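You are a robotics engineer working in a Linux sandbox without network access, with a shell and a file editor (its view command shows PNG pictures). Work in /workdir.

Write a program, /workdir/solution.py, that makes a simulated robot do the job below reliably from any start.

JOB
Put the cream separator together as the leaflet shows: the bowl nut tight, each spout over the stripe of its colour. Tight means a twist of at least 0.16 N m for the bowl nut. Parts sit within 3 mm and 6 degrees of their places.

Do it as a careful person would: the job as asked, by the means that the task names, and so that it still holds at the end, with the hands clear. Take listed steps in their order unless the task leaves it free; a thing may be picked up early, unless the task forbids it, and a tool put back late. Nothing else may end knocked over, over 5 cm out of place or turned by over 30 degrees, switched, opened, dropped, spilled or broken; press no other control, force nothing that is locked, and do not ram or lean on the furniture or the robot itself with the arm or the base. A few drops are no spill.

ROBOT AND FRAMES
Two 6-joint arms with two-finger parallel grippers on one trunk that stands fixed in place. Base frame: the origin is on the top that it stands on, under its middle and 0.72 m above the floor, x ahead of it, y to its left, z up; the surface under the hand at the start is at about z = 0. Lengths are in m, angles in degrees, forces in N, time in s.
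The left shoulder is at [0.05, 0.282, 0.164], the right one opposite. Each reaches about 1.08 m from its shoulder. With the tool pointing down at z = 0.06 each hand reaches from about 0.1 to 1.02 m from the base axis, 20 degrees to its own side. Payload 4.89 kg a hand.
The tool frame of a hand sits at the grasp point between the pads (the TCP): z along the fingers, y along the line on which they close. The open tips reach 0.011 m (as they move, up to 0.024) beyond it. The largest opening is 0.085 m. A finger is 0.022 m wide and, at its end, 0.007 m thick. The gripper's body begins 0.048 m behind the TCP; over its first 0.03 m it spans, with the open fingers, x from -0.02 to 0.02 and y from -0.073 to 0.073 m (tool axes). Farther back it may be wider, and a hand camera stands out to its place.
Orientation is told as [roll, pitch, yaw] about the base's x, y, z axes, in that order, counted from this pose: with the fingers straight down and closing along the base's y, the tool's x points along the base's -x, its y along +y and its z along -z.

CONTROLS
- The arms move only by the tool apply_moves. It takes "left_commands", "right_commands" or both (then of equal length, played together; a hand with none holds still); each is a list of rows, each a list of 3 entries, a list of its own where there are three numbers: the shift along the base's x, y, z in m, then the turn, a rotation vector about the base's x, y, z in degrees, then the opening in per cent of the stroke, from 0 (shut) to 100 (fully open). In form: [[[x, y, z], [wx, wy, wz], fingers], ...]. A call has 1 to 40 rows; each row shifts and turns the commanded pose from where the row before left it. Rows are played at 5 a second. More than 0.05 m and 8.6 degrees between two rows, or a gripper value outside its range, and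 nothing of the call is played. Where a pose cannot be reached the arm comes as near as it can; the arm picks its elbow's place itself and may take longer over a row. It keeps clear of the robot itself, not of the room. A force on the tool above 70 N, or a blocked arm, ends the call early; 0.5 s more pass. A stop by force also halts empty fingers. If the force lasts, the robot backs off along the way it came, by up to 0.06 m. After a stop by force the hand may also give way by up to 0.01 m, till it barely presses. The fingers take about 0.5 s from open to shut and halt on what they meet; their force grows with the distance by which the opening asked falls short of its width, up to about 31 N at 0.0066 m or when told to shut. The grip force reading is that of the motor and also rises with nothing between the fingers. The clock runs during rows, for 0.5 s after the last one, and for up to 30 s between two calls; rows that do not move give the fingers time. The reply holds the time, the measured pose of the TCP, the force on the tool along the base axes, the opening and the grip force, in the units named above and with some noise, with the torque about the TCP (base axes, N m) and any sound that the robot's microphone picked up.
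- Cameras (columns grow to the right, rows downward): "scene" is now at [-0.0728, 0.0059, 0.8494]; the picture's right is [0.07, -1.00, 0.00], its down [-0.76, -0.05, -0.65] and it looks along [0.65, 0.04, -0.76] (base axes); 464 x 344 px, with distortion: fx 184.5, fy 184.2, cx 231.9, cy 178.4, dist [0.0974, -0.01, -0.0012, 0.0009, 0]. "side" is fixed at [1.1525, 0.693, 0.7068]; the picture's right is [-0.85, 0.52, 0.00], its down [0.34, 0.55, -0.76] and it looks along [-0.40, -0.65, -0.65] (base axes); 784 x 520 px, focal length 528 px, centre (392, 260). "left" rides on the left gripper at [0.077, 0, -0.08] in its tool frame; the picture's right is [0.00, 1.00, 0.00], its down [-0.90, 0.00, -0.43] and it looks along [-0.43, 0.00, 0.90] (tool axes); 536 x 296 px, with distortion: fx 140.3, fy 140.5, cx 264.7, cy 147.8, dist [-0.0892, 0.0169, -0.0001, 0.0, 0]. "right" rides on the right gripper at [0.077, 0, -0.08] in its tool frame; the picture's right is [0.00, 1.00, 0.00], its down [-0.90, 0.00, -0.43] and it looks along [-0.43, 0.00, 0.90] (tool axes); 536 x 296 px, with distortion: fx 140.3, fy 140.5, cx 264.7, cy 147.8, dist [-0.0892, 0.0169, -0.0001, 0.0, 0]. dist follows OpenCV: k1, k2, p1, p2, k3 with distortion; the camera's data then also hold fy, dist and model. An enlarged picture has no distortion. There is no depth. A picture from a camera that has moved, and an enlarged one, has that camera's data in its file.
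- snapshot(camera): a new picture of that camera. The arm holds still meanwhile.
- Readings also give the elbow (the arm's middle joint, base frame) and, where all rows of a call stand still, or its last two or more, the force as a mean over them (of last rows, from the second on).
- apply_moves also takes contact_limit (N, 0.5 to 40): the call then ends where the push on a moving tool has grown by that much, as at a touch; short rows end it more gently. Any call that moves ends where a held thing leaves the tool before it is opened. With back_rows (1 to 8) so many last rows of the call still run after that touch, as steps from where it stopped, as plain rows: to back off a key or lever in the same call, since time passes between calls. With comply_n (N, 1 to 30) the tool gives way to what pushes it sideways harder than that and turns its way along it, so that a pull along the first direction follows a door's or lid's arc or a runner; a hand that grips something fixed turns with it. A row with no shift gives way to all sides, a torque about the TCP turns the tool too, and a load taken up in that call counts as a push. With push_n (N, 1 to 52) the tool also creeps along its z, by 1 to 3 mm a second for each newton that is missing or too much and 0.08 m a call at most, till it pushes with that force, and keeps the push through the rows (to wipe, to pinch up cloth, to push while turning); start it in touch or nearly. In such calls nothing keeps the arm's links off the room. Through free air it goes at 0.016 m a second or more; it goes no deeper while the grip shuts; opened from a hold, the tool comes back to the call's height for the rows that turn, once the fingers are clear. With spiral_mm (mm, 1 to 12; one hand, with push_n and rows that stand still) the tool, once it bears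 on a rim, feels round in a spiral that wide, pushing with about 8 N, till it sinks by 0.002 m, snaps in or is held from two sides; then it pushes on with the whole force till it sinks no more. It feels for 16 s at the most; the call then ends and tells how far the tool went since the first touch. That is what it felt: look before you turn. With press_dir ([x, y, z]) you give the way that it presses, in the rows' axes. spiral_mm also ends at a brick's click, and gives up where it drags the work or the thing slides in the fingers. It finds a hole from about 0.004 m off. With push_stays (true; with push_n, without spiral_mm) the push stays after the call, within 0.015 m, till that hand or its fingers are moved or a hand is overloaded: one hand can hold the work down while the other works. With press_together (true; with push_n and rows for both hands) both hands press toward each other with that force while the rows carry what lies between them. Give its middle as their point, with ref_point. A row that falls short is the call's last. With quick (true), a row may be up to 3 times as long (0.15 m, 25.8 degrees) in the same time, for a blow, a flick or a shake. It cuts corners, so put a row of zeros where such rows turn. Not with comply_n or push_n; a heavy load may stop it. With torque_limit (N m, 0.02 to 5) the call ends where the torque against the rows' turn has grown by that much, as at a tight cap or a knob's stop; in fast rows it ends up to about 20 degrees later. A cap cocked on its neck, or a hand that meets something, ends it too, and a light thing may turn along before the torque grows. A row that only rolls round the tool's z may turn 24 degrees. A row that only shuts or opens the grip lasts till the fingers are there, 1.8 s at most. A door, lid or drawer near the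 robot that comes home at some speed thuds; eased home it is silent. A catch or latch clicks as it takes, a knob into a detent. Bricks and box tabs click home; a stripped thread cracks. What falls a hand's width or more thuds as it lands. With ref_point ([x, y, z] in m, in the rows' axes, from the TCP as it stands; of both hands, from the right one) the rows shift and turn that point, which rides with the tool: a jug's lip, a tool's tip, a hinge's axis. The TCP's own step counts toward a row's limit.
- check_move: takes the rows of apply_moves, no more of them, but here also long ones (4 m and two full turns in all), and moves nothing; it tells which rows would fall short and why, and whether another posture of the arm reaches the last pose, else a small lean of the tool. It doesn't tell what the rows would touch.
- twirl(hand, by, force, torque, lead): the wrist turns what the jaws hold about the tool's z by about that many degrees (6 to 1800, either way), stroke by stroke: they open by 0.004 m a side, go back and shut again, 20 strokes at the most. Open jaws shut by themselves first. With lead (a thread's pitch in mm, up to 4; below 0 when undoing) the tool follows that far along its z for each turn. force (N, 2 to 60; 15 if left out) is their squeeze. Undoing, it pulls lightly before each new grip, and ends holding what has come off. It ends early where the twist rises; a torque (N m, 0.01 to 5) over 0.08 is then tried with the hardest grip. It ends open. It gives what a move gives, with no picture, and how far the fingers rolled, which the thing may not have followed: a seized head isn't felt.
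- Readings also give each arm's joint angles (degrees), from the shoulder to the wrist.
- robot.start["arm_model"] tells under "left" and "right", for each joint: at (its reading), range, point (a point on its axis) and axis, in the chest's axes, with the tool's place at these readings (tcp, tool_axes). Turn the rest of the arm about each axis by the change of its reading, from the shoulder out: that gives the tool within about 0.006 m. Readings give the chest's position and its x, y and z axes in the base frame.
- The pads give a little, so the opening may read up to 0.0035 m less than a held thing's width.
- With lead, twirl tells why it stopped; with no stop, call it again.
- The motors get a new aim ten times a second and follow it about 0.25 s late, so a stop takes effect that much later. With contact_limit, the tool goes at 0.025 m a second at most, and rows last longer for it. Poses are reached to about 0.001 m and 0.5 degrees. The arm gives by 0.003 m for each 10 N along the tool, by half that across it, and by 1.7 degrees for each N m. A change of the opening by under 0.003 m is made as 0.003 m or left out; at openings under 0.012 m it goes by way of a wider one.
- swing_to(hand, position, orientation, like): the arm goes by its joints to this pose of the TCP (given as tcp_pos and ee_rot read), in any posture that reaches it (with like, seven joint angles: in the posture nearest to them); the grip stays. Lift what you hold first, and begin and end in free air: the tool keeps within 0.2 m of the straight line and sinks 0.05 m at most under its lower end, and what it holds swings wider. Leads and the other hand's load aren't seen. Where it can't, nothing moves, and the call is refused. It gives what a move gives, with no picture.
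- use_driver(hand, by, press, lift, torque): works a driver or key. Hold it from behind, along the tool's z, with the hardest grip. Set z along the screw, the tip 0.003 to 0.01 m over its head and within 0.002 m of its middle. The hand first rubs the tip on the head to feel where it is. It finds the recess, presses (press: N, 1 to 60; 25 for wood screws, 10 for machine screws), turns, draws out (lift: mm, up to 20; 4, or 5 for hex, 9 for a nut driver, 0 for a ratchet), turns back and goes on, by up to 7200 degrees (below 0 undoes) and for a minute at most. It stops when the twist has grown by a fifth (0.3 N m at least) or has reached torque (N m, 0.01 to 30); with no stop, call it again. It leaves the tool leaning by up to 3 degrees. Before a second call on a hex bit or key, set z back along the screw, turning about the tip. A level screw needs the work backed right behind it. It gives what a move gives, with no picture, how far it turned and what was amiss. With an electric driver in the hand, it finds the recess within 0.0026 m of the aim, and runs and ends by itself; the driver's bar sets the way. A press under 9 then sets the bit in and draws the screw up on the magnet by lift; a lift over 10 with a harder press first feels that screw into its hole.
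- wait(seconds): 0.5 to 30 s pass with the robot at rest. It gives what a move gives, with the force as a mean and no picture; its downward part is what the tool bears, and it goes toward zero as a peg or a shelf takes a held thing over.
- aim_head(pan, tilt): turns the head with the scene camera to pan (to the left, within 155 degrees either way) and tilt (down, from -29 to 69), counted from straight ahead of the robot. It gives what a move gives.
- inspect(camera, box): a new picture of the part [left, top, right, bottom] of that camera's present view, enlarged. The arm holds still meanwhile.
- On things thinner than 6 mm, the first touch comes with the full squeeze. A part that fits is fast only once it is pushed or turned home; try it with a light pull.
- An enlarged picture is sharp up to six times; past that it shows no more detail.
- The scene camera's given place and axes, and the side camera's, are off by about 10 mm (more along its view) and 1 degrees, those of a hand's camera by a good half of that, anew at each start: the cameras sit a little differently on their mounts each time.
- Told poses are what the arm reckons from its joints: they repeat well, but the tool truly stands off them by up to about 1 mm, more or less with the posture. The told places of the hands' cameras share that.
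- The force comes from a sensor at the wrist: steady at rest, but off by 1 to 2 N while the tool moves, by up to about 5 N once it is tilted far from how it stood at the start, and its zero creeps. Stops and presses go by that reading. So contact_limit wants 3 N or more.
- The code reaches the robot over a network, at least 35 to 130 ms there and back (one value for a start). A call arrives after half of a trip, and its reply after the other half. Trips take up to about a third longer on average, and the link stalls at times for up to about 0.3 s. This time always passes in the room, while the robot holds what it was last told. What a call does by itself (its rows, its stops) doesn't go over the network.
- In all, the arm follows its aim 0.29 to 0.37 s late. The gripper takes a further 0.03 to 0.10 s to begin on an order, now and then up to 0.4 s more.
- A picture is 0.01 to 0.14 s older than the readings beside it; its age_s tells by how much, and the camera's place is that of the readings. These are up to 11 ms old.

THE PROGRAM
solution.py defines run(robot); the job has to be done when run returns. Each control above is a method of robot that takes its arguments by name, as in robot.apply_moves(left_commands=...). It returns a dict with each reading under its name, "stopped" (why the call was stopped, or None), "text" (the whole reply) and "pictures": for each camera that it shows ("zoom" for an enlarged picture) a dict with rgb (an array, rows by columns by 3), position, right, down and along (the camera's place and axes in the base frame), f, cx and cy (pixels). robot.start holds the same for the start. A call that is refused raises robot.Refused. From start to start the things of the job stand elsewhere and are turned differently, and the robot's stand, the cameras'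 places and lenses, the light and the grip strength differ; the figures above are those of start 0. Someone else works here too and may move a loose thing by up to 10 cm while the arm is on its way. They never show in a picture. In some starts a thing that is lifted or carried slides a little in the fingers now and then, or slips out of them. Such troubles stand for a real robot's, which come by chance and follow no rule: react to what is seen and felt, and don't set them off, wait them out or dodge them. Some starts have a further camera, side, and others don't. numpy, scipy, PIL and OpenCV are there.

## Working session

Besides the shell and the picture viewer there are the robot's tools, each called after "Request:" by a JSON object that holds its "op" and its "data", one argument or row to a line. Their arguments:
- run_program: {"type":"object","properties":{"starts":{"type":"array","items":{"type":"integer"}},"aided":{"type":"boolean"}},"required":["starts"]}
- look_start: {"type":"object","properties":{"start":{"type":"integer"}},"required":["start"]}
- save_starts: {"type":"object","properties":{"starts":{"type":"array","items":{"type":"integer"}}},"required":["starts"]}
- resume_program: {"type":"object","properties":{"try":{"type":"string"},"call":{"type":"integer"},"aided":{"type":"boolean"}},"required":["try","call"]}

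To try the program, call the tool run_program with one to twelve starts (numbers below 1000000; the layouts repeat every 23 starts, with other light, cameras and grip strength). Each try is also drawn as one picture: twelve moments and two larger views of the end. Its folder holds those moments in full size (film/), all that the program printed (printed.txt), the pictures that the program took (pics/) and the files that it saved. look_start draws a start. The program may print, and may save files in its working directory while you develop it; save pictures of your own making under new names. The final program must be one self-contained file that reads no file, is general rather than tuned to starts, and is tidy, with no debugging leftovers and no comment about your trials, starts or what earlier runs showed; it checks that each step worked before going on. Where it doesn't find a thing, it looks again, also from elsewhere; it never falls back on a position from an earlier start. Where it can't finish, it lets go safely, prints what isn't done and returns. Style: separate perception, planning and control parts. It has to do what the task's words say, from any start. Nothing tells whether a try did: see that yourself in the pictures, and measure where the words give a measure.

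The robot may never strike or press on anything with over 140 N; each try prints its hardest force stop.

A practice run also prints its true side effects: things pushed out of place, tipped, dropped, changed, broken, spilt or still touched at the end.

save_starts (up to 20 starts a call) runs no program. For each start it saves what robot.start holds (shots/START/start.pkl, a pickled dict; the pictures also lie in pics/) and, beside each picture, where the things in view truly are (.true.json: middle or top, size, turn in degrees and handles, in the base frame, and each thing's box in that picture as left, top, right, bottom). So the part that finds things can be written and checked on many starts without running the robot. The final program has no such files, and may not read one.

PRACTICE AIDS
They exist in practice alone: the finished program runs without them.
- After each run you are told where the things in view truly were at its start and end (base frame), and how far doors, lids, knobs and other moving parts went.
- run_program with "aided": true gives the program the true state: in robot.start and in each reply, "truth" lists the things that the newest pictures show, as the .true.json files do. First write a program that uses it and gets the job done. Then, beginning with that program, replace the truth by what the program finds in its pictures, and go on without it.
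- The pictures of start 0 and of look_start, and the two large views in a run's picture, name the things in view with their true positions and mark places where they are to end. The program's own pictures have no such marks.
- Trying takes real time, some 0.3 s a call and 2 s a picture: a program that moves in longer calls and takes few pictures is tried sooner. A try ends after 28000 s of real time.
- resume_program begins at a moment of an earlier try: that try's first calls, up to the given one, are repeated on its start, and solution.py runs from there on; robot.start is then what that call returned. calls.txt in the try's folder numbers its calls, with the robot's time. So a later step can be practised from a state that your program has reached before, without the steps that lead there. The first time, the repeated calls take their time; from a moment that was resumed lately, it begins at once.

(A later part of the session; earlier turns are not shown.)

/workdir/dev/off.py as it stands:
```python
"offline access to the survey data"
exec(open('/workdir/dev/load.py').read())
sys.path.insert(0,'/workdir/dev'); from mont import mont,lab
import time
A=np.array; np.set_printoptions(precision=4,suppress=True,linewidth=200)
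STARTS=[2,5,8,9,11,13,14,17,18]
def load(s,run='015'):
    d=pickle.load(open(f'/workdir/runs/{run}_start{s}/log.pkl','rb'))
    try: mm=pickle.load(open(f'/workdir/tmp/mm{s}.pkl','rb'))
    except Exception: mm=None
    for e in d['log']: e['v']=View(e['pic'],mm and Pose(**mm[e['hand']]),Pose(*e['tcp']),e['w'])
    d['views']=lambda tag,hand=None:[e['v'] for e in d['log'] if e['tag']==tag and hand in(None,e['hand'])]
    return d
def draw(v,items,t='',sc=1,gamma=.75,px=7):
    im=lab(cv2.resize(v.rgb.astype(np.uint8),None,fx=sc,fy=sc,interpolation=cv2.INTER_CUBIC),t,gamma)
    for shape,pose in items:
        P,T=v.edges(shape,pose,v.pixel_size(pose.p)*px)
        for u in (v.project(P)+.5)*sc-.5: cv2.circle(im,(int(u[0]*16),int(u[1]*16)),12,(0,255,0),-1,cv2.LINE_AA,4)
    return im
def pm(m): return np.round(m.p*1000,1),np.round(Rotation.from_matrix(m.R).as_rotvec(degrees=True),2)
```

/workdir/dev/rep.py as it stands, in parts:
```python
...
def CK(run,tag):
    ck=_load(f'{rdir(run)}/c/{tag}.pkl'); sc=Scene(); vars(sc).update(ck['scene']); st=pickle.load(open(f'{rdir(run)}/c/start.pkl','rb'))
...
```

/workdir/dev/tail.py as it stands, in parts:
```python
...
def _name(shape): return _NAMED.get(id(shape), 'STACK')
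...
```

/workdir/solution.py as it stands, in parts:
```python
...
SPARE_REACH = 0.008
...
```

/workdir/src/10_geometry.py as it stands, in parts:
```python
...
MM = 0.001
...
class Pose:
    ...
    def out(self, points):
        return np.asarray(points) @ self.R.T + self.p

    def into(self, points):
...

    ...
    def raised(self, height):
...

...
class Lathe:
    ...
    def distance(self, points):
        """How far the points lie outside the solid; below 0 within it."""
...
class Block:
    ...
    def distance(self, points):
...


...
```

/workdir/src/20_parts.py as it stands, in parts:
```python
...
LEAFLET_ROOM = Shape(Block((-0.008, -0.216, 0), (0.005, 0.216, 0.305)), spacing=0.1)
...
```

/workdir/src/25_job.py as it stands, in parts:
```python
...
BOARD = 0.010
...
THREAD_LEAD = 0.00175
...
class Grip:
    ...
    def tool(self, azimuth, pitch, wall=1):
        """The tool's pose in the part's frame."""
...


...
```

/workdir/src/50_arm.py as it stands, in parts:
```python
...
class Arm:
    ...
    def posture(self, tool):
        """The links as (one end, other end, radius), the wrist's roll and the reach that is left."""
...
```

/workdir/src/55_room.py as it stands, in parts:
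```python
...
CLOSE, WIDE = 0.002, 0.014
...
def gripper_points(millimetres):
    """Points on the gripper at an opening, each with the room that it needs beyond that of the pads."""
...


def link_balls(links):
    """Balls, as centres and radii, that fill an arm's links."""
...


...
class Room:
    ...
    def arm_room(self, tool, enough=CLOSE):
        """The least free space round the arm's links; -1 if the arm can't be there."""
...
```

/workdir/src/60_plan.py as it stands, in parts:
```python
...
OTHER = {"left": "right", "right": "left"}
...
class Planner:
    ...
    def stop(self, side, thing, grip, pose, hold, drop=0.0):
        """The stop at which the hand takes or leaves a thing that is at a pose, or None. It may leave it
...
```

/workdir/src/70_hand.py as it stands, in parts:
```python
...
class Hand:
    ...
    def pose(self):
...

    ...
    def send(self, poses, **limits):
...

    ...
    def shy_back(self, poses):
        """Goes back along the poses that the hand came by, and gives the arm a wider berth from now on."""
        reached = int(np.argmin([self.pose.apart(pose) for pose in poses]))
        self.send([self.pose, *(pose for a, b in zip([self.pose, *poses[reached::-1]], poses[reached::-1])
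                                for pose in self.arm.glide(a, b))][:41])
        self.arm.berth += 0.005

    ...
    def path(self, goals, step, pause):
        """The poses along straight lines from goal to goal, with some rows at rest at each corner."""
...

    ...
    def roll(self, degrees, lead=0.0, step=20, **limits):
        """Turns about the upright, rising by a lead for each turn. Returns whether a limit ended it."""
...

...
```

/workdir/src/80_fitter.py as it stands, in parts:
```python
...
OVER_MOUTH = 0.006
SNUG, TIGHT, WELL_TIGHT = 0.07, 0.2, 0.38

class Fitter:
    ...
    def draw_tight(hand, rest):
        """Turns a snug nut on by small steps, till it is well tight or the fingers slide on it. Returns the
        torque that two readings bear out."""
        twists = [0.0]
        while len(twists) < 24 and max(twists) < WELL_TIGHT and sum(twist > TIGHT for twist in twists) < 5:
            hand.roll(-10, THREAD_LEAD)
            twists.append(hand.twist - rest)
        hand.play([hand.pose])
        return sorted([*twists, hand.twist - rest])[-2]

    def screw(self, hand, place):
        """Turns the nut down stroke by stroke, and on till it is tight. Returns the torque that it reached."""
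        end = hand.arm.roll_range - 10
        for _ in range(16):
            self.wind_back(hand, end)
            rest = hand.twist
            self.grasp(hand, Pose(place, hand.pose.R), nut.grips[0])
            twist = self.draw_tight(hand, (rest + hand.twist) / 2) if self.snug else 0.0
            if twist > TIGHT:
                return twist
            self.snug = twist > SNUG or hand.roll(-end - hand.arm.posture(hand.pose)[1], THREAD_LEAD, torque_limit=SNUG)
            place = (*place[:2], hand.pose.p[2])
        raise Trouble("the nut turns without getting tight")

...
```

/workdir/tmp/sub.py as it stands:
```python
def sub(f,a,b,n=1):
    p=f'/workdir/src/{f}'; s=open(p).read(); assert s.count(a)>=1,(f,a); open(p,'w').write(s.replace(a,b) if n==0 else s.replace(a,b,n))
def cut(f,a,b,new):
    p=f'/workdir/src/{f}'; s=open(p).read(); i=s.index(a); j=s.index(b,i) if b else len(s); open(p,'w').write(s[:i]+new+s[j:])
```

```bash
cd /workdir && cat > tmp/ed.py <<'E'
exec(open('/workdir/tmp/sub.py').read())
cut('70_hand.py','        self.send([self.pose, *(pose','        self.arm.berth +=','''        self.send([self.pose, *self.path(poses[reached::-1], 0.05, 0)[:40]])
''')
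cut('80_fitter.py','        twists = [0.0]','    def screw','''        twists = [0.0, 0.0]
        while len(twists) < 26 and twists[-2] < WELL_TIGHT and sum(twist > TIGHT for twist in twists) < 5:
            hand.roll(-10, THREAD_LEAD)
            twists = sorted([*twists, hand.twist - rest])
        return twists[-2]

''')
sub('80_fitter.py','0.07, 0.2, 0.38','0.07, 0.2, 0.31')
E
python3 tmp/ed.py; cat > tmp/t7.py <<'E'
exec(open('/workdir/dev/rep.py').read())
from collections import Counter
def why(pl,side,th,grip,pose,hold,drop=0):
    room=pl.room(side,th); tool=(pose*hold).raised(drop); links,roll,spare=room.arm.posture(tool)
    if spare<SPARE_REACH or abs(roll)>room.arm.roll_range-8: return 'reach'
    for k,l in enumerate(links):
      c,r=link_balls([l])
      if (c[:,2]-r).min()<BOARD+.002: return f'link{k}:floor'
      for sh,p in room.solids:
        d=(sh.distance(p.into(c))-r-.002).min()
        if d<0: return f'link{k}:{_name(sh)}:{d*1000:.0f}'
    if room.arm_room(tool)<CLOSE: return 'other'
    for w in (grip.opening,grip.width):
        P,N=gripper_points(round(w/MM)); P=tool.out(P)
        for sh,p in room.solids:
            d=sh.distance(p.into(P))-N
            if d.min()<CLOSE: return f'grip:{_name(sh)}:{d.min()*1000:.0f}:need{N[d.argmin()]*1000:.0f}'
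    return 'ok' if pl.stop(side,th,grip,pose,hold,drop) else 'hover/floor'
def table(pl,th,pose,drop=0,sides=OTHER,sp=15):
    for side in sides:
        for c,g,pitch,holds in pl.holds(th.kind,None,sp):
            w=[(i*sp,why(pl,side,th,g,pose,h,drop)) for i,h in enumerate(holds)]; w=[x for x in w if x[1]!='reach']
            if w: print(side,g.height,pitch,' '.join(f'{a}:{b}' for a,b in w))
get=lambda sc,k:[t for t in sc.loose if t.kind is k][0]
E
python3 - <<'E'
exec(open('/workdir/tmp/t7.py').read())
for s in (30,34,26):
    sc,pl,ck=CK(f'020_start{s}',1); th=get(sc,ring); B=sc.stack[0].pose.p
    print('#',s,B,th.pose.p-B,'hood',get(sc,hood).pose.p-B,'leaf',sc.furniture[LEAFLET_ROOM].p-B,sc.furniture[LEAFLET_ROOM].yaw)
    table(pl,th,th.pose)
E
grep -h "fitting rubber ring" runs/020*/dev.txt | cut -c1-150 | uniq -f3
```

```text
# 30 [ 0.7215 -0.0598  0.01  ] [-0.0635 -0.3761  0.0109] hood [-0.0639 -0.2607 -0.0011] leaf [-0.1847 -0.1944 -0.011 ] -3.9041886930821637
left -0.0015 48 285:link4:BASE:-10 300:link6:LEAFLET_ROOM:-4 315:link3:LEAFLET_ROOM:-18 330:link3:LEAFLET_ROOM:-49 345:link3:LEAFLET_ROOM:-49
left -0.0015 48 255:link3:FOOT:-6 270:link4:FOOT:-3 285:link6:LEAFLET_ROOM:-16 300:link3:LEAFLET_ROOM:-28 315:link3:LEAFLET_ROOM:-51
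left -0.0015 -48 75:link3:FOOT:-6 90:link4:FOOT:-3 105:link6:LEAFLET_ROOM:-16
left -0.0015 -48 105:link4:BASE:-10 165:link3:LEAFLET_ROOM:-49
left -0.0015 43 285:link5:FOOT:-7 300:grip:RAILS:-3:need0 315:link3:LEAFLET_ROOM:-14 330:link3:LEAFLET_ROOM:-38 345:link3:LEAFLET_ROOM:-50
left -0.0015 43 270:grip:HOOD:-6:need5 285:link6:LEAFLET_ROOM:-4 300:link3:LEAFLET_ROOM:-26 315:link3:LEAFLET_ROOM:-48
left -0.0015 -43 90:grip:HOOD:-7:need5 105:link6:LEAFLET_ROOM:-4
left -0.0015 -43 105:link5:FOOT:-7 165:link3:LEAFLET_ROOM:-50
left 0.0003 48 285:link4:BASE:-8 300:link6:LEAFLET_ROOM:-3 315:link3:LEAFLET_ROOM:-17 330:link3:LEAFLET_ROOM:-48 345:link3:LEAFLET_ROOM:-50
left 0.0003 48 255:link3:FOOT:-6 270:link4:FOOT:-2 285:link6:LEAFLET_ROOM:-15 300:link3:LEAFLET_ROOM:-27 315:link3:LEAFLET_ROOM:-52
left 0.0003 -48 75:link3:FOOT:-6 90:link4:FOOT:-2 105:link6:LEAFLET_ROOM:-15
left 0.0003 -48 105:link4:BASE:-8 165:link3:LEAFLET_ROOM:-50
left 0.0003 43 285:link5:FOOT:-7 300:grip:RAILS:-1:need0 315:link3:LEAFLET_ROOM:-14 330:link3:LEAFLET_ROOM:-38 345:link3:LEAFLET_ROOM:-50
left 0.0003 43 270:grip:HOOD:-6:need5 285:link6:LEAFLET_ROOM:-3 300:link3:LEAFLET_ROOM:-25 315:link3:LEAFLET_ROOM:-48
left 0.0003 -43 90:grip:HOOD:-6:need5 105:link6:LEAFLET_ROOM:-3
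left 0.0003 -43 105:link5:FOOT:-7 165:link3:LEAFLET_ROOM:-50
right -0.0015 48 0:link3:LEAFLET_ROOM:-0 15:link0:DASHER_BLADES:-2 30:link0:DASHER_BLADES:-7 45:link0:DASHER_BLADES:-9 60:link0:DASHER_BLADES:-10 75:link0:DASHER_BLADES:-10 90:link0:DASHER_BLADES:-9 105:link0:DASHER_BLADES:-8 120:link0:DASHER_BLADES:-6 210:grip:RAILS:-3:need0 225:grip:RAILS:-2:need0 240:grip:RAILS:-3:need0 255:grip:PEG:0:need5 270:grip:HOOD:-6:need5 285:grip:HOOD:-6:need5 300:link4:LEAFLET_ROOM:-10 315:link3:LEAFLET_ROOM:-30 330:link3:LEAFLET_ROOM:-52 345:link3:LEAFLET_ROOM:-40
right -0.0015 48 0:link0:DASHER_BLADES:-4 15:link0:DASHER_BLADES:-8 30:link0:DASHER_BLADES:-10 45:link0:DASHER_BLADES:-10 60:link0:DASHER_BLADES:-10 75:link0:DASHER_BLADES:-9 90:link0:DASHER_BLADES:-7 105:link0:DASHER_BLADES:-5 120:link0:DASHER_BLADES:-1 210:grip:RAILS:-3:need0 225:grip:RAILS:-2:need0 240:grip:RAILS:-3:need0 255:grip:HOOD:-6:need5 270:grip:HOOD:-6:need5 285:link4:LEAFLET_ROOM:-19 300:link3:LEAFLET_ROOM:-44 315:link3:LEAFLET_ROOM:-53 330:link3:LEAFLET_ROOM:-28 345:link5:LEAFLET_ROOM:-13
right -0.0015 -48 0:grip:RAILS:-2:need0 15:grip:RAILS:-3:need0 30:grip:RAILS:-3:need0 45:grip:RAILS:-2:need0 60:grip:RAILS:-3:need0 75:grip:HOOD:-6:need5 90:grip:HOOD:-5:need5 105:link4:LEAFLET_ROOM:-19 120:link3:LEAFLET_ROOM:-44 135:link3:LEAFLET_ROOM:-53 195:link0:DASHER_BLADES:-8 210:link0:DASHER_BLADES:-10 225:link0:DASHER_BLADES:-10 240:link0:DASHER_BLADES:-10 255:link0:DASHER_BLADES:-9 270:link0:DASHER_BLADES:-7 285:link0:DASHER_BLADES:-5 300:link0:DASHER_BLADES:-1 315:grip:RAILS:-2:need0 330:grip:RAILS:-3:need0 345:grip:RAILS:-3:need0
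right -0.0015 -48 0:grip:RAILS:-3:need0 15:grip:RAILS:-3:need0 30:grip:RAILS:-3:need0 45:grip:RAILS:-2:need0 60:grip:RAILS:-3:need0 75:grip:DISC:0:need2 90:grip:HOOD:-5:need5 105:grip:HOOD:-6:need5 120:link4:LEAFLET_ROOM:-10 135:link3:LEAFLET_ROOM:-30 150:link3:LEAFLET_ROOM:-52 195:link0:DASHER_BLADES:-2 210:link0:DASHER_BLADES:-7 225:link0:DASHER_BLADES:-9 240:link0:DASHER_BLADES:-10 255:link0:DASHER_BLADES:-10 270:link0:DASHER_BLADES:-9 285:link0:DASHER_BLADES:-8 300:link0:DASHER_BLADES:-6 315:link0:DASHER_BLADES:-2 330:grip:RAILS:-3:need0 345:grip:RAILS:-3:need0
right -0.0015 43 0:link3:LEAFLET_ROOM:-5 15:link0:DASHER_BLADES:-0 30:link0:DASHER_BLADES:-6 45:link0:DASHER_BLADES:-8 60:link0:DASHER_BLADES:-9 75:link0:DASHER_BLADES:-9 90:link0:DASHER_BLADES:-9 105:link0:DASHER_BLADES:-7 120:link0:DASHER_BLADES:-5 195:grip:RAILS:-3:need0 210:grip:RAILS:-3:need0 225:grip:RAILS:-2:need0 240:grip:RAILS:-3:need0 255:grip:DISC:0:need5 270:grip:HOOD:-6:need5 285:grip:HOOD:-6:need5 300:link6:LEAFLET_ROOM:-8 315:link3:LEAFLET_ROOM:-15 330:link3:LEAFLET_ROOM:-49 345:link3:LEAFLET_ROOM:-40
right -0.0015 43 0:link0:DASHER_BLADES:-3 15:link0:DASHER_BLADES:-7 30:link0:DASHER_BLADES:-9 45:link0:DASHER_BLADES:-9 60:link0:DASHER_BLADES:-9 75:link0:DASHER_BLADES:-8 90:link0:DASHER_BLADES:-6 105:link0:DASHER_BLADES:-4 120:link0:DASHER_BLADES:-0 135:grip:RAILS:-2:need0 210:grip:RAILS:-3:need0 225:grip:RAILS:-2:need0 240:grip:RAILS:-3:need0 255:grip:HOOD:-6:need5 270:grip:HOOD:-6:need5 285:link4:LEAFLET_ROOM:-10 300:link3:LEAFLET_ROOM:-31 315:link3:LEAFLET_ROOM:-53 330:link3:LEAFLET_ROOM:-25 345:link5:LEAFLET_ROOM:-33
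right -0.0015 -43 0:grip:RAILS:-2:need0 15:grip:RAILS:-3:need0 30:grip:RAILS:-3:need0 45:grip:RAILS:-2:need0 60:grip:RAILS:-3:need0 75:grip:HOOD:-7:need5 90:grip:HOOD:-7:need5 105:link4:LEAFLET_ROOM:-10 120:link3:LEAFLET_ROOM:-31 135:link3:LEAFLET_ROOM:-53 180:link0:DASHER_BLADES:-3 195:link0:DASHER_BLADES:-7 210:link0:DASHER_BLADES:-9 225:link0:DASHER_BLADES:-9 240:link0:DASHER_BLADES:-9 255:link0:DASHER_BLADES:-8 270:link0:DASHER_BLADES:-6 285:link0:DASHER_BLADES:-4 300:link0:DASHER_BLADES:-0 315:grip:RAILS:-2:need0 330:grip:RAILS:-3:need0 345:grip:RAILS:-3:need0
right -0.0015 -43 0:grip:RAILS:-3:need0 15:grip:RAILS:-3:need0 30:grip:RAILS:-3:need0 45:grip:RAILS:-2:need0 60:grip:RAILS:-3:need0 75:grip:RAILS:2:need0 90:grip:HOOD:-7:need5 105:grip:HOOD:-7:need5 120:link6:LEAFLET_ROOM:-8 135:link3:LEAFLET_ROOM:-15 150:link3:LEAFLET_ROOM:-49 195:link0:DASHER_BLADES:-0 210:link0:DASHER_BLADES:-6 225:link0:DASHER_BLADES:-8 240:link0:DASHER_BLADES:-9 255:link0:DASHER_BLADES:-9 270:link0:DASHER_BLADES:-9 285:link0:DASHER_BLADES:-7 300:link0:DASHER_BLADES:-5 315:link0:DASHER_BLADES:-2 330:grip:RAILS:-3:need0 345:grip:RAILS:-3:need0
right 0.0003 48 0:link3:LEAFLET_ROOM:-0 15:link0:DASHER_BLADES:-2 30:link0:DASHER_BLADES:-7 45:link0:DASHER_BLADES:-9 60:link0:DASHER_BLADES:-10 75:link0:DASHER_BLADES:-10 90:link0:DASHER_BLADES:-9 105:link0:DASHER_BLADES:-8 120:link0:DASHER_BLADES:-6 210:grip:RAILS:-1:need0 225:grip:RAILS:-1:need0 240:grip:RAILS:-1:need0 255:grip:PEG:1:need5 270:grip:HOOD:-6:need5 285:grip:HOOD:-6:need5 300:link4:LEAFLET_ROOM:-9 315:link3:LEAFLET_ROOM:-29 330:link3:LEAFLET_ROOM:-52 345:link3:LEAFLET_ROOM:-40
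right 0.0003 48 0:link0:DASHER_BLADES:-4 15:link0:DASHER_BLADES:-8 30:link0:DASHER_BLADES:-10 45:link0:DASHER_BLADES:-10 60:link0:DASHER_BLADES:-10 75:link0:DASHER_BLADES:-9 90:link0:DASHER_BLADES:-7 105:link0:DASHER_BLADES:-5 120:link0:DASHER_BLADES:-1 210:grip:RAILS:-1:need0 225:grip:RAILS:-1:need0 240:grip:RAILS:-1:need0 255:grip:HOOD:-6:need5 270:grip:HOOD:-6:need5 285:link4:LEAFLET_ROOM:-18 300:link3:LEAFLET_ROOM:-43 315:link3:LEAFLET_ROOM:-53 330:link3:LEAFLET_ROOM:-28 345:link5:LEAFLET_ROOM:-14
right 0.0003 -48 0:grip:RAILS:-1:need0 15:grip:RAILS:-1:need0 30:grip:RAILS:-1:need0 45:grip:RAILS:-1:need0 60:grip:RAILS:-1:need0 75:grip:HOOD:-6:need5 90:grip:HOOD:-6:need5 105:link4:LEAFLET_ROOM:-18 120:link3:LEAFLET_ROOM:-43 135:link3:LEAFLET_ROOM:-53 195:link0:DASHER_BLADES:-8 210:link0:DASHER_BLADES:-10 225:link0:DASHER_BLADES:-10 240:link0:DASHER_BLADES:-10 255:link0:DASHER_BLADES:-9 270:link0:DASHER_BLADES:-7 285:link0:DASHER_BLADES:-5 300:link0:DASHER_BLADES:-1 315:grip:RAILS:-1:need0 330:grip:RAILS:-1:need0 345:grip:RAILS:-1:need0
right 0.0003 -48 0:grip:RAILS:-1:need0 15:grip:RAILS:-1:need0 30:grip:RAILS:-1:need0 45:grip:RAILS:-1:need0 60:grip:RAILS:-1:need0 75:ok 90:grip:HOOD:-6:need5 105:grip:HOOD:-6:need5 120:link4:LEAFLET_ROOM:-9 135:link3:LEAFLET_ROOM:-29 150:link3:LEAFLET_ROOM:-52 195:link0:DASHER_BLADES:-2 210:link0:DASHER_BLADES:-7 225:link0:DASHER_BLADES:-9 240:link0:DASHER_BLADES:-10 255:link0:DASHER_BLADES:-10 270:link0:DASHER_BLADES:-9 285:link0:DASHER_BLADES:-8 300:link0:DASHER_BLADES:-6 315:link0:DASHER_BLADES:-2 330:grip:RAILS:-1:need0 345:grip:RAILS:-1:need0
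right 0.0003 43 0:link3:LEAFLET_ROOM:-5 15:link0:DASHER_BLADES:-0 30:link0:DASHER_BLADES:-6 45:link0:DASHER_BLADES:-8 60:link0:DASHER_BLADES:-9 75:link0:DASHER_BLADES:-9 90:link0:DASHER_BLADES:-9 105:link0:DASHER_BLADES:-7 120:link0:DASHER_BLADES:-5 195:grip:RAILS:-1:need0 210:grip:RAILS:-1:need0 225:grip:RAILS:-1:need0 240:grip:RAILS:-1:need0 255:grip:DISC:1:need5 270:grip:HOOD:-6:need5 285:grip:HOOD:-6:need5 300:link6:LEAFLET_ROOM:-8 315:link3:LEAFLET_ROOM:-14 330:link3:LEAFLET_ROOM:-48 345:link3:LEAFLET_ROOM:-40
right 0.0003 43 0:link0:DASHER_BLADES:-3 15:link0:DASHER_BLADES:-7 30:link0:DASHER_BLADES:-9 45:link0:DASHER_BLADES:-9 60:link0:DASHER_BLADES:-9 75:link0:DASHER_BLADES:-8 90:link0:DASHER_BLADES:-6 105:link0:DASHER_BLADES:-4 120:link0:DASHER_BLADES:-0 135:grip:RAILS:-1:need0 210:grip:RAILS:-1:need0 225:grip:RAILS:-1:need0 240:grip:RAILS:-1:need0 255:grip:HOOD:-6:need5 270:grip:HOOD:-6:need5 285:link4:LEAFLET_ROOM:-9 300:link3:LEAFLET_ROOM:-30 315:link3:LEAFLET_ROOM:-53 330:link3:LEAFLET_ROOM:-25 345:link5:LEAFLET_ROOM:-34
right 0.0003 -43 0:grip:RAILS:-1:need0 15:grip:RAILS:-1:need0 30:grip:RAILS:-1:need0 45:grip:RAILS:-1:need0 60:grip:RAILS:-1:need0 75:grip:HOOD:-6:need5 90:grip:HOOD:-6:need5 105:link4:LEAFLET_ROOM:-9 120:link3:LEAFLET_ROOM:-30 135:link3:LEAFLET_ROOM:-53 180:link0:DASHER_BLADES:-3 195:link0:DASHER_BLADES:-7 210:link0:DASHER_BLADES:-9 225:link0:DASHER_BLADES:-9 240:link0:DASHER_BLADES:-9 255:link0:DASHER_BLADES:-8 270:link0:DASHER_BLADES:-6 285:link0:DASHER_BLADES:-4 300:link0:DASHER_BLADES:-0 315:grip:RAILS:-1:need0 330:grip:RAILS:-1:need0 345:grip:RAILS:-1:need0
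right 0.0003 -43 0:grip:RAILS:-1:need0 15:grip:RAILS:-1:need0 30:grip:RAILS:-1:need0 45:grip:RAILS:-1:need0 60:grip:RAILS:-1:need0 75:ok 90:grip:HOOD:-6:need5 105:grip:HOOD:-6:need5 120:link6:LEAFLET_ROOM:-8 135:link3:LEAFLET_ROOM:-14 150:link3:LEAFLET_ROOM:-48 195:link0:DASHER_BLADES:-0 210:link0:DASHER_BLADES:-6 225:link0:DASHER_BLADES:-8 240:link0:DASHER_BLADES:-9 255:link0:DASHER_BLADES:-9 270:link0:DASHER_BLADES:-9 285:link0:DASHER_BLADES:-7 300:link0:DASHER_BLADES:-5 315:link0:DASHER_BLADES:-2 330:grip:RAILS:-1:need0 345:grip:RAILS:-1:need0
# 34 [ 0.7218 -0.1106  0.0103] [-0.0672 -0.3753  0.0097] hood [-0.0541 -0.2584 -0.0012] leaf [-0.1775 -0.2302 -0.0113] 2.19526527395774
right -0.0015 48 0:link0:DASHER_BLADES:-19 15:link0:DASHER_BLADES:-29 30:link0:DASHER_BLADES:-33 45:link0:DASHER_BLADES:-35 60:link0:DASHER_BLADES:-35 75:link0:DASHER_BLADES:-35 90:link0:DASHER_BLADES:-34 105:link0:DASHER_BLADES:-32 120:link0:DASHER_BLADES:-30 195:link0:DASHER_BLADES:-6 210:link0:DASHER_BLADES:-0 225:grip:PEG:-8:need5 240:grip:PEG:-13:need5 255:grip:DISC:-4:need5 270:grip:HOOD:-6:need5 285:grip:RAILS:2:need0 300:link3:LEAFLET_ROOM:-20 315:link3:LEAFLET_ROOM:-53 330:link3:LEAFLET_ROOM:-32 345:link0:DASHER_BLADES:-5
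right -0.0015 48 0:link0:DASHER_BLADES:-31 15:link0:DASHER_BLADES:-34 30:link0:DASHER_BLADES:-35 45:link0:DASHER_BLADES:-35 60:link0:DASHER_BLADES:-34 75:link0:DASHER_BLADES:-33 90:link0:DASHER_BLADES:-32 105:link0:DASHER_BLADES:-28 120:link0:DASHER_BLADES:-24 210:grip:PEG:-13:need5 225:grip:PEG:2:need5 240:grip:RAILS:-4:need0 255:grip:RAILS:2:need0 270:grip:HOOD:-6:need5 285:link3:LEAFLET_ROOM:-32 300:link3:LEAFLET_ROOM:-44 315:link3:LEAFLET_ROOM:-20 330:link0:DASHER_BLADES:-10 345:link0:DASHER_BLADES:-23
right -0.0015 -48 0:link0:DASHER_BLADES:-5 15:grip:RAILS:-3:need0 30:grip:RAILS:-3:need0 45:grip:RAILS:-2:need0 60:grip:RAILS:-4:need0 75:grip:RAILS:2:need0 90:grip:HOOD:-5:need5 105:link3:LEAFLET_ROOM:-32 120:link3:LEAFLET_ROOM:-44 135:link3:LEAFLET_ROOM:-20 180:link0:DASHER_BLADES:-31 195:link0:DASHER_BLADES:-34 210:link0:DASHER_BLADES:-35 225:link0:DASHER_BLADES:-35 240:link0:DASHER_BLADES:-34 255:link0:DASHER_BLADES:-33 270:link0:DASHER_BLADES:-32 285:link0:DASHER_BLADES:-28 300:link0:DASHER_BLADES:-24 315:link0:DASHER_BLADES:-18 330:link0:DASHER_BLADES:-15 345:link0:DASHER_BLADES:-11
right -0.0015 -48 0:link0:DASHER_BLADES:-12 15:link0:DASHER_BLADES:-6 30:link0:DASHER_BLADES:-0 45:grip:RAILS:-2:need0 60:grip:RAILS:-4:need0 75:grip:HOOD:-5:need5 90:grip:HOOD:-6:need5 105:grip:RAILS:2:need0 120:link3:LEAFLET_ROOM:-20 135:link3:LEAFLET_ROOM:-53 195:link0:DASHER_BLADES:-29 210:link0:DASHER_BLADES:-33 225:link0:DASHER_BLADES:-35 240:link0:DASHER_BLADES:-35 255:link0:DASHER_BLADES:-35 270:link0:DASHER_BLADES:-34 285:link0:DASHER_BLADES:-32 300:link0:DASHER_BLADES:-30 315:link0:DASHER_BLADES:-25 330:link0:DASHER_BLADES:-20 345:link0:DASHER_BLADES:-16
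right -0.0015 43 0:link0:DASHER_BLADES:-18 15:link0:DASHER_BLADES:-27 30:link0:DASHER_BLADES:-32 45:link0:DASHER_BLADES:-34 60:link0:DASHER_BLADES:-34 75:link0:DASHER_BLADES:-34 90:link0:DASHER_BLADES:-33 105:link0:DASHER_BLADES:-31 120:link0:DASHER_BLADES:-29 195:link0:DASHER_BLADES:-6 210:link0:DASHER_BLADES:-0 225:grip:PEG:-7:need5 240:grip:PEG:-7:need5 255:grip:HOOD:-6:need5 270:grip:HOOD:-6:need5 285:grip:HOOD:-6:need5 300:link3:LEAFLET_ROOM:-10 315:link3:LEAFLET_ROOM:-49 330:link3:LEAFLET_ROOM:-37 345:link0:DASHER_BLADES:-5
right -0.0015 43 0:link0:DASHER_BLADES:-29 15:link0:DASHER_BLADES:-33 30:link0:DASHER_BLADES:-34 45:link0:DASHER_BLADES:-34 60:link0:DASHER_BLADES:-34 75:link0:DASHER_BLADES:-33 90:link0:DASHER_BLADES:-30 105:link0:DASHER_BLADES:-27 120:link0:DASHER_BLADES:-23 195:grip:PEG:-1:need5 210:grip:PEG:-9:need5 225:grip:PEG:2:need5 240:grip:RAILS:-4:need0 255:grip:HOOD:-6:need5 270:grip:HOOD:-6:need5 285:link3:LEAFLET_ROOM:-25 300:link3:LEAFLET_ROOM:-49 315:link3:LEAFLET_ROOM:-23 330:link0:DASHER_BLADES:-11 345:link0:DASHER_BLADES:-22
right -0.0015 -43 0:link0:DASHER_BLADES:-4 15:grip:RAILS:-3:need0 30:grip:RAILS:-3:need0 45:grip:RAILS:-2:need0 60:grip:RAILS:-4:need0 75:grip:HOOD:-6:need5 90:grip:HOOD:-0:need5 105:link3:LEAFLET_ROOM:-25 120:link3:LEAFLET_ROOM:-49 135:link3:LEAFLET_ROOM:-23 180:link0:DASHER_BLADES:-29 195:link0:DASHER_BLADES:-33 210:link0:DASHER_BLADES:-34 225:link0:DASHER_BLADES:-34 240:link0:DASHER_BLADES:-34 255:link0:DASHER_BLADES:-33 270:link0:DASHER_BLADES:-30 285:link0:DASHER_BLADES:-27 300:link0:DASHER_BLADES:-23 315:link0:DASHER_BLADES:-17 330:link0:DASHER_BLADES:-13 345:link0:DASHER_BLADES:-9
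right -0.0015 -43 0:link0:DASHER_BLADES:-11 15:link0:DASHER_BLADES:-6 30:link0:DASHER_BLADES:-0 45:grip:RAILS:-2:need0 60:grip:RAILS:-4:need0 75:grip:RAILS:2:need0 90:grip:HOOD:-6:need5 105:grip:HOOD:-6:need5 120:link3:LEAFLET_ROOM:-10 135:link3:LEAFLET_ROOM:-49 195:link0:DASHER_BLADES:-27 210:link0:DASHER_BLADES:-32 225:link0:DASHER_BLADES:-34 240:link0:DASHER_BLADES:-34 255:link0:DASHER_BLADES:-34 270:link0:DASHER_BLADES:-33 285:link0:DASHER_BLADES:-31 300:link0:DASHER_BLADES:-29 315:link0:DASHER_BLADES:-25 330:link0:DASHER_BLADES:-20 345:link0:DASHER_BLADES:-14
right 0.0003 48 0:link0:DASHER_BLADES:-19 15:link0:DASHER_BLADES:-29 30:link0:DASHER_BLADES:-33 45:link0:DASHER_BLADES:-35 60:link0:DASHER_BLADES:-35 75:link0:DASHER_BLADES:-35 90:link0:DASHER_BLADES:-34 105:link0:DASHER_BLADES:-32 120:link0:DASHER_BLADES:-30 195:link0:DASHER_BLADES:-6 210:link0:DASHER_BLADES:-0 225:grip:PEG:-8:need5 240:grip:PEG:-11:need5 255:grip:DISC:-3:need5 270:grip:HOOD:-6:need5 285:grip:HOOD:-6:need5 300:link3:LEAFLET_ROOM:-19 315:link3:LEAFLET_ROOM:-53 330:link3:LEAFLET_ROOM:-32 345:link0:DASHER_BLADES:-5
< truncated lines 44-49 >
...:DASHER_BLADES:-34 255:link0:DASHER_BLADES:-33 270:link0:DASHER_BLADES:-30 285:link0:DASHER_BLADES:-27 300:link0:DASHER_BLADES:-23 315:link0:DASHER_BLADES:-17 330:link0:DASHER_BLADES:-13 345:link0:DASHER_BLADES:-9
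right 0.0003 -43 0:link0:DASHER_BLADES:-11 15:link0:DASHER_BLADES:-6 30:link0:DASHER_BLADES:-0 45:grip:RAILS:-2:need0 60:grip:RAILS:-2:need0 75:ok 90:grip:HOOD:-7:need5 105:grip:HOOD:-7:need5 120:link3:LEAFLET_ROOM:-10 135:link3:LEAFLET_ROOM:-48 195:link0:DASHER_BLADES:-27 210:link0:DASHER_BLADES:-32 225:link0:DASHER_BLADES:-34 240:link0:DASHER_BLADES:-34 255:link0:DASHER_BLADES:-34 270:link0:DASHER_BLADES:-33 285:link0:DASHER_BLADES:-31 300:link0:DASHER_BLADES:-29 315:link0:DASHER_BLADES:-25 330:link0:DASHER_BLADES:-20 345:link0:DASHER_BLADES:-14
# 26 [ 0.7201 -0.0602  0.0104] [-0.0646 -0.3747  0.0102] hood [-0.0629 -0.242  -0.0001] leaf [-0.185  -0.1928 -0.0114] 1.4208953037919165
left -0.0015 48 285:link4:BASE:-10 300:link6:LEAFLET_ROOM:-0 315:link5:LEAFLET_ROOM:-21 330:link3:LEAFLET_ROOM:-30 345:link3:LEAFLET_ROOM:-53
left -0.0015 48 255:link3:FOOT:-6 270:link4:FOOT:-3 285:link6:LEAFLET_ROOM:-13 300:link3:LEAFLET_ROOM:-8 315:link3:LEAFLET_ROOM:-38
left -0.0015 -48 75:link3:FOOT:-6 90:link4:FOOT:-3 105:link6:LEAFLET_ROOM:-13
left -0.0015 -48 105:link4:BASE:-10 165:link3:LEAFLET_ROOM:-53
left -0.0015 43 285:link5:FOOT:-7 300:grip:RAILS:-3:need0 315:link5:LEAFLET_ROOM:-4 330:link3:LEAFLET_ROOM:-21 345:link3:LEAFLET_ROOM:-51
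left -0.0015 43 255:link4:FOOT:-15 270:grip:HOOD:-6:need5 285:link6:LEAFLET_ROOM:-1 300:link3:LEAFLET_ROOM:-5 315:link3:LEAFLET_ROOM:-38
left -0.0015 -43 75:link4:FOOT:-15 90:grip:HOOD:-2:need5 105:link6:LEAFLET_ROOM:-1
left -0.0015 -43 105:link5:FOOT:-7 165:link3:LEAFLET_ROOM:-51
left 0.0003 48 285:link4:BASE:-9 300:grip:RAILS:-1:need0 315:link5:LEAFLET_ROOM:-21 330:link3:LEAFLET_ROOM:-30 345:link3:LEAFLET_ROOM:-52
left 0.0003 48 255:link3:FOOT:-6 270:link4:FOOT:-2 285:link6:LEAFLET_ROOM:-12 300:link3:LEAFLET_ROOM:-7 315:link3:LEAFLET_ROOM:-38
left 0.0003 -48 75:link3:FOOT:-6 90:link4:FOOT:-2 105:link6:LEAFLET_ROOM:-12
left 0.0003 -48 105:link4:BASE:-9 165:link3:LEAFLET_ROOM:-52
left 0.0003 43 285:link5:FOOT:-7 300:grip:RAILS:-1:need0 315:link5:LEAFLET_ROOM:-3 330:link3:LEAFLET_ROOM:-21 345:link3:LEAFLET_ROOM:-51
left 0.0003 43 255:link4:FOOT:-14 270:grip:HOOD:-6:need5 285:link6:LEAFLET_ROOM:-0 300:link3:LEAFLET_ROOM:-5 315:link3:LEAFLET_ROOM:-38
left 0.0003 -43 75:link4:FOOT:-14 90:grip:HOOD:-1:need5 105:link6:LEAFLET_ROOM:-0
left 0.0003 -43 105:link5:FOOT:-7 165:link3:LEAFLET_ROOM:-51
right -0.0015 48 0:link5:LEAFLET_ROOM:-1 15:link0:DASHER_BLADES:-3 30:link0:DASHER_BLADES:-9 45:link0:DASHER_BLADES:-11 60:link0:DASHER_BLADES:-12 75:link0:DASHER_BLADES:-12 90:link0:DASHER_BLADES:-11 105:link0:DASHER_BLADES:-10 120:link0:DASHER_BLADES:-7 210:grip:RAILS:-3:need0 225:grip:PEG:-6:need5 240:grip:PEG:-12:need5 255:grip:PEG:1:need5 270:grip:HOOD:-6:need5 285:grip:HOOD:-7:need5 300:link3:LEAFLET_ROOM:-0 315:link3:LEAFLET_ROOM:-43 330:link3:LEAFLET_ROOM:-50 345:link3:LEAFLET_ROOM:-25
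right -0.0015 48 0:link0:DASHER_BLADES:-5 15:link0:DASHER_BLADES:-10 30:link0:DASHER_BLADES:-12 45:link0:DASHER_BLADES:-12 60:link0:DASHER_BLADES:-12 75:link0:DASHER_BLADES:-11 90:link0:DASHER_BLADES:-9 105:link0:DASHER_BLADES:-6 120:link0:DASHER_BLADES:-2 210:grip:PEG:-13:need5 225:grip:PEG:-0:need5 240:grip:RAILS:-3:need0 255:grip:HOOD:-7:need5 270:grip:HOOD:-6:need5 285:link3:LEAFLET_ROOM:-11 300:link3:LEAFLET_ROOM:-53 315:link3:LEAFLET_ROOM:-39 330:link3:LEAFLET_ROOM:-16 345:link5:LEAFLET_ROOM:-1
right -0.0015 -48 0:grip:RAILS:-2:need0 15:grip:RAILS:-3:need0 30:grip:RAILS:-3:need0 45:grip:RAILS:-2:need0 60:grip:RAILS:-3:need0 75:grip:HOOD:-7:need5 90:grip:HOOD:-7:need5 105:link3:LEAFLET_ROOM:-11 120:link3:LEAFLET_ROOM:-53 135:link3:LEAFLET_ROOM:-39 195:link0:DASHER_BLADES:-10 210:link0:DASHER_BLADES:-12 225:link0:DASHER_BLADES:-12 240:link0:DASHER_BLADES:-12 255:link0:DASHER_BLADES:-11 270:link0:DASHER_BLADES:-9 285:link0:DASHER_BLADES:-6 300:link0:DASHER_BLADES:-2 315:grip:RAILS:-2:need0 330:grip:RAILS:-3:need0 345:grip:RAILS:-3:need0
right -0.0015 -48 0:grip:RAILS:-3:need0 15:grip:RAILS:-3:need0 30:grip:RAILS:-3:need0 45:grip:RAILS:-2:need0 60:grip:RAILS:-3:need0 75:grip:DISC:2:need2 90:grip:HOOD:-7:need5 105:grip:HOOD:-7:need5 120:link3:LEAFLET_ROOM:-0 135:link3:LEAFLET_ROOM:-43 150:link3:LEAFLET_ROOM:-50 195:link0:DASHER_BLADES:-3 210:link0:DASHER_BLADES:-9 225:link0:DASHER_BLADES:-11 240:link0:DASHER_BLADES:-12 255:link0:DASHER_BLADES:-12 270:link0:DASHER_BLADES:-11 285:link0:DASHER_BLADES:-10 300:link0:DASHER_BLADES:-7 315:link0:DASHER_BLADES:-4 330:link0:DASHER_BLADES:-0 345:grip:RAILS:-3:need0
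right -0.0015 43 0:link3:LEAFLET_ROOM:-3 15:link0:DASHER_BLADES:-1 30:link0:DASHER_BLADES:-7 45:link0:DASHER_BLADES:-10 60:link0:DASHER_BLADES:-11 75:link0:DASHER_BLADES:-11 90:link0:DASHER_BLADES:-10 105:link0:DASHER_BLADES:-9 120:link0:DASHER_BLADES:-6 195:grip:RAILS:-3:need0 210:grip:RAILS:-3:need0 225:grip:PEG:-6:need5 240:grip:PEG:-7:need5 255:grip:DISC:1:need5 270:grip:HOOD:-7:need5 285:grip:HOOD:-6:need5 300:link4:LEAFLET_ROOM:-9 315:link3:LEAFLET_ROOM:-29 330:link3:LEAFLET_ROOM:-52 345:link3:LEAFLET_ROOM:-30
right -0.0015 43 0:link0:DASHER_BLADES:-4 15:link0:DASHER_BLADES:-9 30:link0:DASHER_BLADES:-11 45:link0:DASHER_BLADES:-11 60:link0:DASHER_BLADES:-11 75:link0:DASHER_BLADES:-10 90:link0:DASHER_BLADES:-8 105:link0:DASHER_BLADES:-5 120:link0:DASHER_BLADES:-1 135:grip:RAILS:-2:need0 210:grip:PEG:-9:need5 225:grip:PEG:-0:need5 240:grip:RAILS:-3:need0 255:grip:HOOD:-6:need5 270:grip:HOOD:-6:need5 285:link3:LEAFLET_ROOM:-7 300:link3:LEAFLET_ROOM:-46 315:link3:LEAFLET_ROOM:-41 330:link3:LEAFLET_ROOM:-19 345:link5:LEAFLET_ROOM:-20
right -0.0015 -43 0:grip:RAILS:-2:need0 15:grip:RAILS:-3:need0 30:grip:RAILS:-3:need0 45:grip:RAILS:-2:need0 60:grip:RAILS:-3:need0 75:grip:HOOD:-5:need5 90:grip:HOOD:-2:need5 105:link3:LEAFLET_ROOM:-7 120:link3:LEAFLET_ROOM:-46 135:link3:LEAFLET_ROOM:-41 180:link0:DASHER_BLADES:-4 195:link0:DASHER_BLADES:-9 210:link0:DASHER_BLADES:-11 225:link0:DASHER_BLADES:-11 240:link0:DASHER_BLADES:-11 255:link0:DASHER_BLADES:-10 270:link0:DASHER_BLADES:-8 285:link0:DASHER_BLADES:-5 300:link0:DASHER_BLADES:-1 315:grip:RAILS:-2:need0 330:grip:RAILS:-3:need0 345:grip:RAILS:-3:need0
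right -0.0015 -43 0:grip:RAILS:-3:need0 15:grip:RAILS:-3:need0 30:grip:RAILS:-3:need0 45:grip:RAILS:-2:need0 60:grip:RAILS:-3:need0 75:grip:RAILS:2:need0 90:grip:HOOD:-2:need5 105:grip:HOOD:-6:need5 120:link4:LEAFLET_ROOM:-9 135:link3:LEAFLET_ROOM:-29 150:link3:LEAFLET_ROOM:-52 195:link0:DASHER_BLADES:-1 210:link0:DASHER_BLADES:-7 225:link0:DASHER_BLADES:-10 240:link0:DASHER_BLADES:-11 255:link0:DASHER_BLADES:-11 270:link0:DASHER_BLADES:-10 285:link0:DASHER_BLADES:-9 300:link0:DASHER_BLADES:-6 315:link0:DASHER_BLADES:-3 330:grip:RAILS:-3:need0 345:grip:RAILS:-3:need0
right 0.0003 48 0:link5:LEAFLET_ROOM:-2 15:link0:DASHER_BLADES:-3 30:link0:DASHER_BLADES:-9 45:link0:DASHER_BLADES:-11 60:link0:DASHER_BLADES:-12 75:link0:DASHER_BLADES:-12 90:link0:DASHER_BLADES:-11 105:link0:DASHER_BLADES:-10 120:link0:DASHER_BLADES:-7 210:grip:RAILS:-1:need0 225:grip:PEG:-6:need5 240:grip:PEG:-11:need5 255:grip:PEG:2:need5 270:grip:HOOD:-7:need5 285:grip:HOOD:-7:need5 300:link4:LEAFLET_ROOM:-20 315:link3:LEAFLET_ROOM:-42 330:link3:LEAFLET_ROOM:-50 345:link3:LEAFLET_ROOM:-25
right 0.0003 48 0:link0:DASHER_BLADES:-5 15:link0:DASHER_BLADES:-10 30:link0:DASHER_BLADES:-12 45:link0:DASHER_BLADES:-12 60:link0:DASHER_BLADES:-12 75:link0:DASHER_BLADES:-11 90:link0:DASHER_BLADES:-9 105:link0:DASHER_BLADES:-6 120:link0:DASHER_BLADES:-2 210:grip:PEG:-13:need5 225:grip:PEG:-0:need5 240:grip:RAILS:-1:need0 255:grip:HOOD:-7:need5 270:grip:HOOD:-7:need5 285:link3:LEAFLET_ROOM:-10 300:link3:LEAFLET_ROOM:-53 315:link3:LEAFLET_ROOM:-38 330:link3:LEAFLET_ROOM:-16 345:link5:LEAFLET_ROOM:-1
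right 0.0003 -48 0:grip:RAILS:-1:need0 15:grip:RAILS:-1:need0 30:grip:RAILS:-1:need0 45:grip:RAILS:-1:need0 60:grip:RAILS:-1:need0 75:grip:HOOD:-6:need5 90:grip:HOOD:-5:need5 105:link3:LEAFLET_ROOM:-10 120:link3:LEAFLET_ROOM:-53 135:link3:LEAFLET_ROOM:-38 195:link0:DASHER_BLADES:-10 210:link0:DASHER_BLADES:-12 225:link0:DASHER_BLADES:-12 240:link0:DASHER_BLADES:-12 255:link0:DASHER_BLADES:-11 270:link0:DASHER_BLADES:-9 285:link0:DASHER_BLADES:-6 300:link0:DASHER_BLADES:-2 315:grip:RAILS:-1:need0 330:grip:RAILS:-1:need0 345:grip:RAILS:-1:need0
right 0.0003 -48 0:grip:RAILS:-1:need0 15:grip:RAILS:-1:need0 30:grip:RAILS:-1:need0 45:grip:RAILS:-1:need0 60:grip:RAILS:-1:need0 75:ok 90:grip:HOOD:-6:need5 105:grip:HOOD:-5:need5 120:link4:LEAFLET_ROOM:-20 135:link3:LEAFLET_ROOM:-42 150:link3:LEAFLET_ROOM:-50 195:link0:DASHER_BLADES:-3 210:link0:DASHER_BLADES:-9 225:link0:DASHER_BLADES:-11 240:link0:DASHER_BLADES:-12 255:link0:DASHER_BLADES:-12 270:link0:DASHER_BLADES:-11 285:link0:DASHER_BLADES:-10 300:link0:DASHER_BLADES:-7 315:link0:DASHER_BLADES:-4 330:link0:DASHER_BLADES:-0 345:grip:RAILS:-1:need0
right 0.0003 43 0:link3:LEAFLET_ROOM:-3 15:link0:DASHER_BLADES:-1 30:link0:DASHER_BLADES:-7 45:link0:DASHER_BLADES:-10 60:link0:DASHER_BLADES:-11 75:link0:DASHER_BLADES:-11 90:link0:DASHER_BLADES:-10 105:link0:DASHER_BLADES:-9 120:link0:DASHER_BLADES:-6 195:grip:RAILS:-1:need0 210:grip:RAILS:-1:need0 225:grip:PEG:-5:need5 240:grip:PEG:-7:need5 255:grip:DISC:2:need5 270:grip:HOOD:-6:need5 285:grip:HOOD:-6:need5 300:link4:LEAFLET_ROOM:-8 315:link3:LEAFLET_ROOM:-28 330:link3:LEAFLET_ROOM:-52 345:link3:LEAFLET_ROOM:-30
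right 0.0003 43 0:link0:DASHER_BLADES:-4 15:link0:DASHER_BLADES:-9 30:link0:DASHER_BLADES:-11 45:link0:DASHER_BLADES:-11 60:link0:DASHER_BLADES:-11 75:link0:DASHER_BLADES:-10 90:link0:DASHER_BLADES:-8 105:link0:DASHER_BLADES:-5 120:link0:DASHER_BLADES:-1 135:grip:RAILS:-1:need0 210:grip:PEG:-9:need5 225:grip:PEG:-0:need5 240:grip:RAILS:-1:need0 255:grip:HOOD:-6:need5 270:grip:HOOD:-6:need5 285:link3:LEAFLET_ROOM:-6 300:link3:LEAFLET_ROOM:-45 315:link3:LEAFLET_ROOM:-41 330:link3:LEAFLET_ROOM:-20 345:link5:LEAFLET_ROOM:-21
right 0.0003 -43 0:grip:RAILS:-1:need0 15:grip:RAILS:-1:need0 30:grip:RAILS:-1:need0 45:grip:RAILS:-1:need0 60:grip:RAILS:-1:need0 75:grip:HOOD:-6:need5 90:grip:HOOD:-1:need5 105:link3:LEAFLET_ROOM:-6 120:link3:LEAFLET_ROOM:-45 135:link3:LEAFLET_ROOM:-41 180:link0:DASHER_BLADES:-4 195:link0:DASHER_BLADES:-9 210:link0:DASHER_BLADES:-11 225:link0:DASHER_BLADES:-11 240:link0:DASHER_BLADES:-11 255:link0:DASHER_BLADES:-10 270:link0:DASHER_BLADES:-8 285:link0:DASHER_BLADES:-5 300:link0:DASHER_BLADES:-1 315:grip:RAILS:-1:need0 330:grip:RAILS:-1:need0 345:grip:RAILS:-1:need0
right 0.0003 -43 0:grip:RAILS:-1:need0 15:grip:RAILS:-1:need0 30:grip:RAILS:-1:need0 45:grip:RAILS:-1:need0 60:grip:RAILS:-1:need0 75:ok 90:grip:HOOD:-2:need5 105:grip:HOOD:-6:need5 120:link4:LEAFLET_ROOM:-8 135:link3:LEAFLET_ROOM:-28 150:link3:LEAFLET_ROOM:-52 195:link0:DASHER_BLADES:-1 210:link0:DASHER_BLADES:-7 225:link0:DASHER_BLADES:-10 240:link0:DASHER_BLADES:-11 255:link0:DASHER_BLADES:-11 270:link0:DASHER_BLADES:-10 285:link0:DASHER_BLADES:-9 300:link0:DASHER_BLADES:-6 315:link0:DASHER_BLADES:-3 330:grip:RAILS:-1:need0 345:grip:RAILS:-1:need0
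  68  140.0 fitting rubber ring right [-90. -48.  -0.]>[-90. -48.   0.] from (705.3,-585.8,20.6) drop 0.008 c0.6,1.7 [6.5s]
  68  140.6 fitting rubber ring right [ 78. -48.  -0.]>[102. -48.   0.] from (655.5,-434.9,20.6) drop 0.008 c0.4,1.7 [7.8s]
  68  139.7 fitting rubber ring right [ 75. -48.  -0.]>[105. -48.   0.] from (654.9,-485.3,20.6) drop 0.008 c0.8,1.7 [2.5s]
  68  137.4 fitting rubber ring right [ 75. -48.  -0.]>[105. -48.   0.] from (657.1,-436.4,20.8) drop 0.008 c0.8,1.7 [2.3s]
  68  140.6 fitting rubber ring NONE [6.3s]
  68  140.6 fitting rubber ring NONE [7.2s]
  68  140.6 fitting rubber ring NONE [7.9s]
  73  178.6 fitting rubber ring NONE [5.8s]
  73  178.6 fitting rubber ring NONE [7.6s]
  77  214.9 fitting rubber ring NONE [5.5s]
  77  214.9 fitting rubber ring NONE [6.5s]
  77  214.9 fitting rubber ring NONE [7.2s]
  81  249.1 fitting rubber ring NONE [6.4s]
  81  249.1 fitting rubber ring NONE [7.1s]
  81  249.1 fitting rubber ring NONE [7.9s]
  85  285.8 fitting rubber ring NONE [5.7s]
  85  285.8 fitting rubber ring NONE [7.0s]
  85  285.8 fitting rubber ring NONE [7.1s]
  89  320.5 fitting rubber ring NONE [5.0s]
  89  320.5 fitting rubber ring NONE [6.6s]
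  89  320.5 fitting rubber ring NONE [6.7s]
  93  353.4 fitting rubber ring NONE [5.4s]
  93  353.4 fitting rubber ring NONE [6.5s]
  93  353.4 fitting rubber ring NONE [6.7s]
  68  138.5 fitting rubber ring right [ 75. -48.  -0.]>[105. -48.   0.] from (659.1,-436.7,20.7) drop 0.008 c0.8,1.7 [2.0s]
  68  139.6 fitting rubber ring right [-90. -48.  -0.]>[-75. -48.   0.] from (655.6,-487.0,20.6) drop 0.008 c0.0,1.7 [4.6s]
  68  138.1 fitting rubber ring NONE [3.2s]
  68  138.1 fitting rubber ring NONE [7.7s]
  68  138.1 fitting rubber ring NONE [11.9s]
  68  138.1 fitting rubber ring NONE [7.8s]
  73  176.9 fitting rubber ring NONE [4.4s]
  73  176.9 fitting rubber ring NONE [8.2s]
  73  176.9 fitting rubber ring NONE [11.1s]
  73  176.9 fitting rubber ring NONE [7.0s]
  77  215.3 fitting rubber ring NONE [5.1s]
  77  215.3 fitting rubber ring NONE [7.6s]
  77  215.3 fitting rubber ring NONE [11.8s]
  77  215.3 fitting rubber ring NONE [7.5s]
  81  253.7 fitting rubber ring NONE [4.3s]
  81  253.7 fitting rubber ring NONE [7.4s]
  81  253.7 fitting rubber ring NONE [11.8s]
  81  253.7 fitting rubber ring NONE [8.1s]
  85  292.1 fitting rubber ring NONE [3.8s]
  85  292.1 fitting rubber ring NONE [8.0s]
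  85  292.1 fitting rubber ring NONE [10.8s]
  85  292.1 fitting rubber ring NONE [6.7s]
  89  330.4 fitting rubber ring NONE [3.9s]
  89  330.4 fitting rubber ring NONE [7.1s]
  89  330.4 fitting rubber ring NONE [9.8s]
  89  330.4 fitting rubber ring NONE [6.1s]
  93  368.8 fitting rubber ring NONE [4.1s]
  93  368.8 fitting rubber ring NONE [6.9s]
  93  368.8 fitting rubber ring NONE [10.3s]
  93  368.8 fitting rubber ring NONE [6.7s]
  68  141.9 fitting rubber ring right [-90. -48.  -0.]>[-75. -48.   0.] from (657.7,-384.8,22.1) drop 0.008 c0.0,1.7 [5.5s]
  68  138.4 fitting rubber ring right [-90. -48.   0.]>[-75. -48.   0.] from (657.5,-486.2,20.9) drop 0.008 c0.0,1.7 [5.1s]
  68  137.1 fitting rubber ring right [ 75. -48.   0.]>[ 90. -48.   0.] from (654.3,-536.3,20.3) drop 0.008 c0.8,1.7 [2.3s]
  79  162.8 fitting rubber ring right [-90. -48.  -0.]>[-90. -48.   0.] from (707.7,-585.2,20.6) drop 0.008 c0.4,1.7 [5.7s]
```

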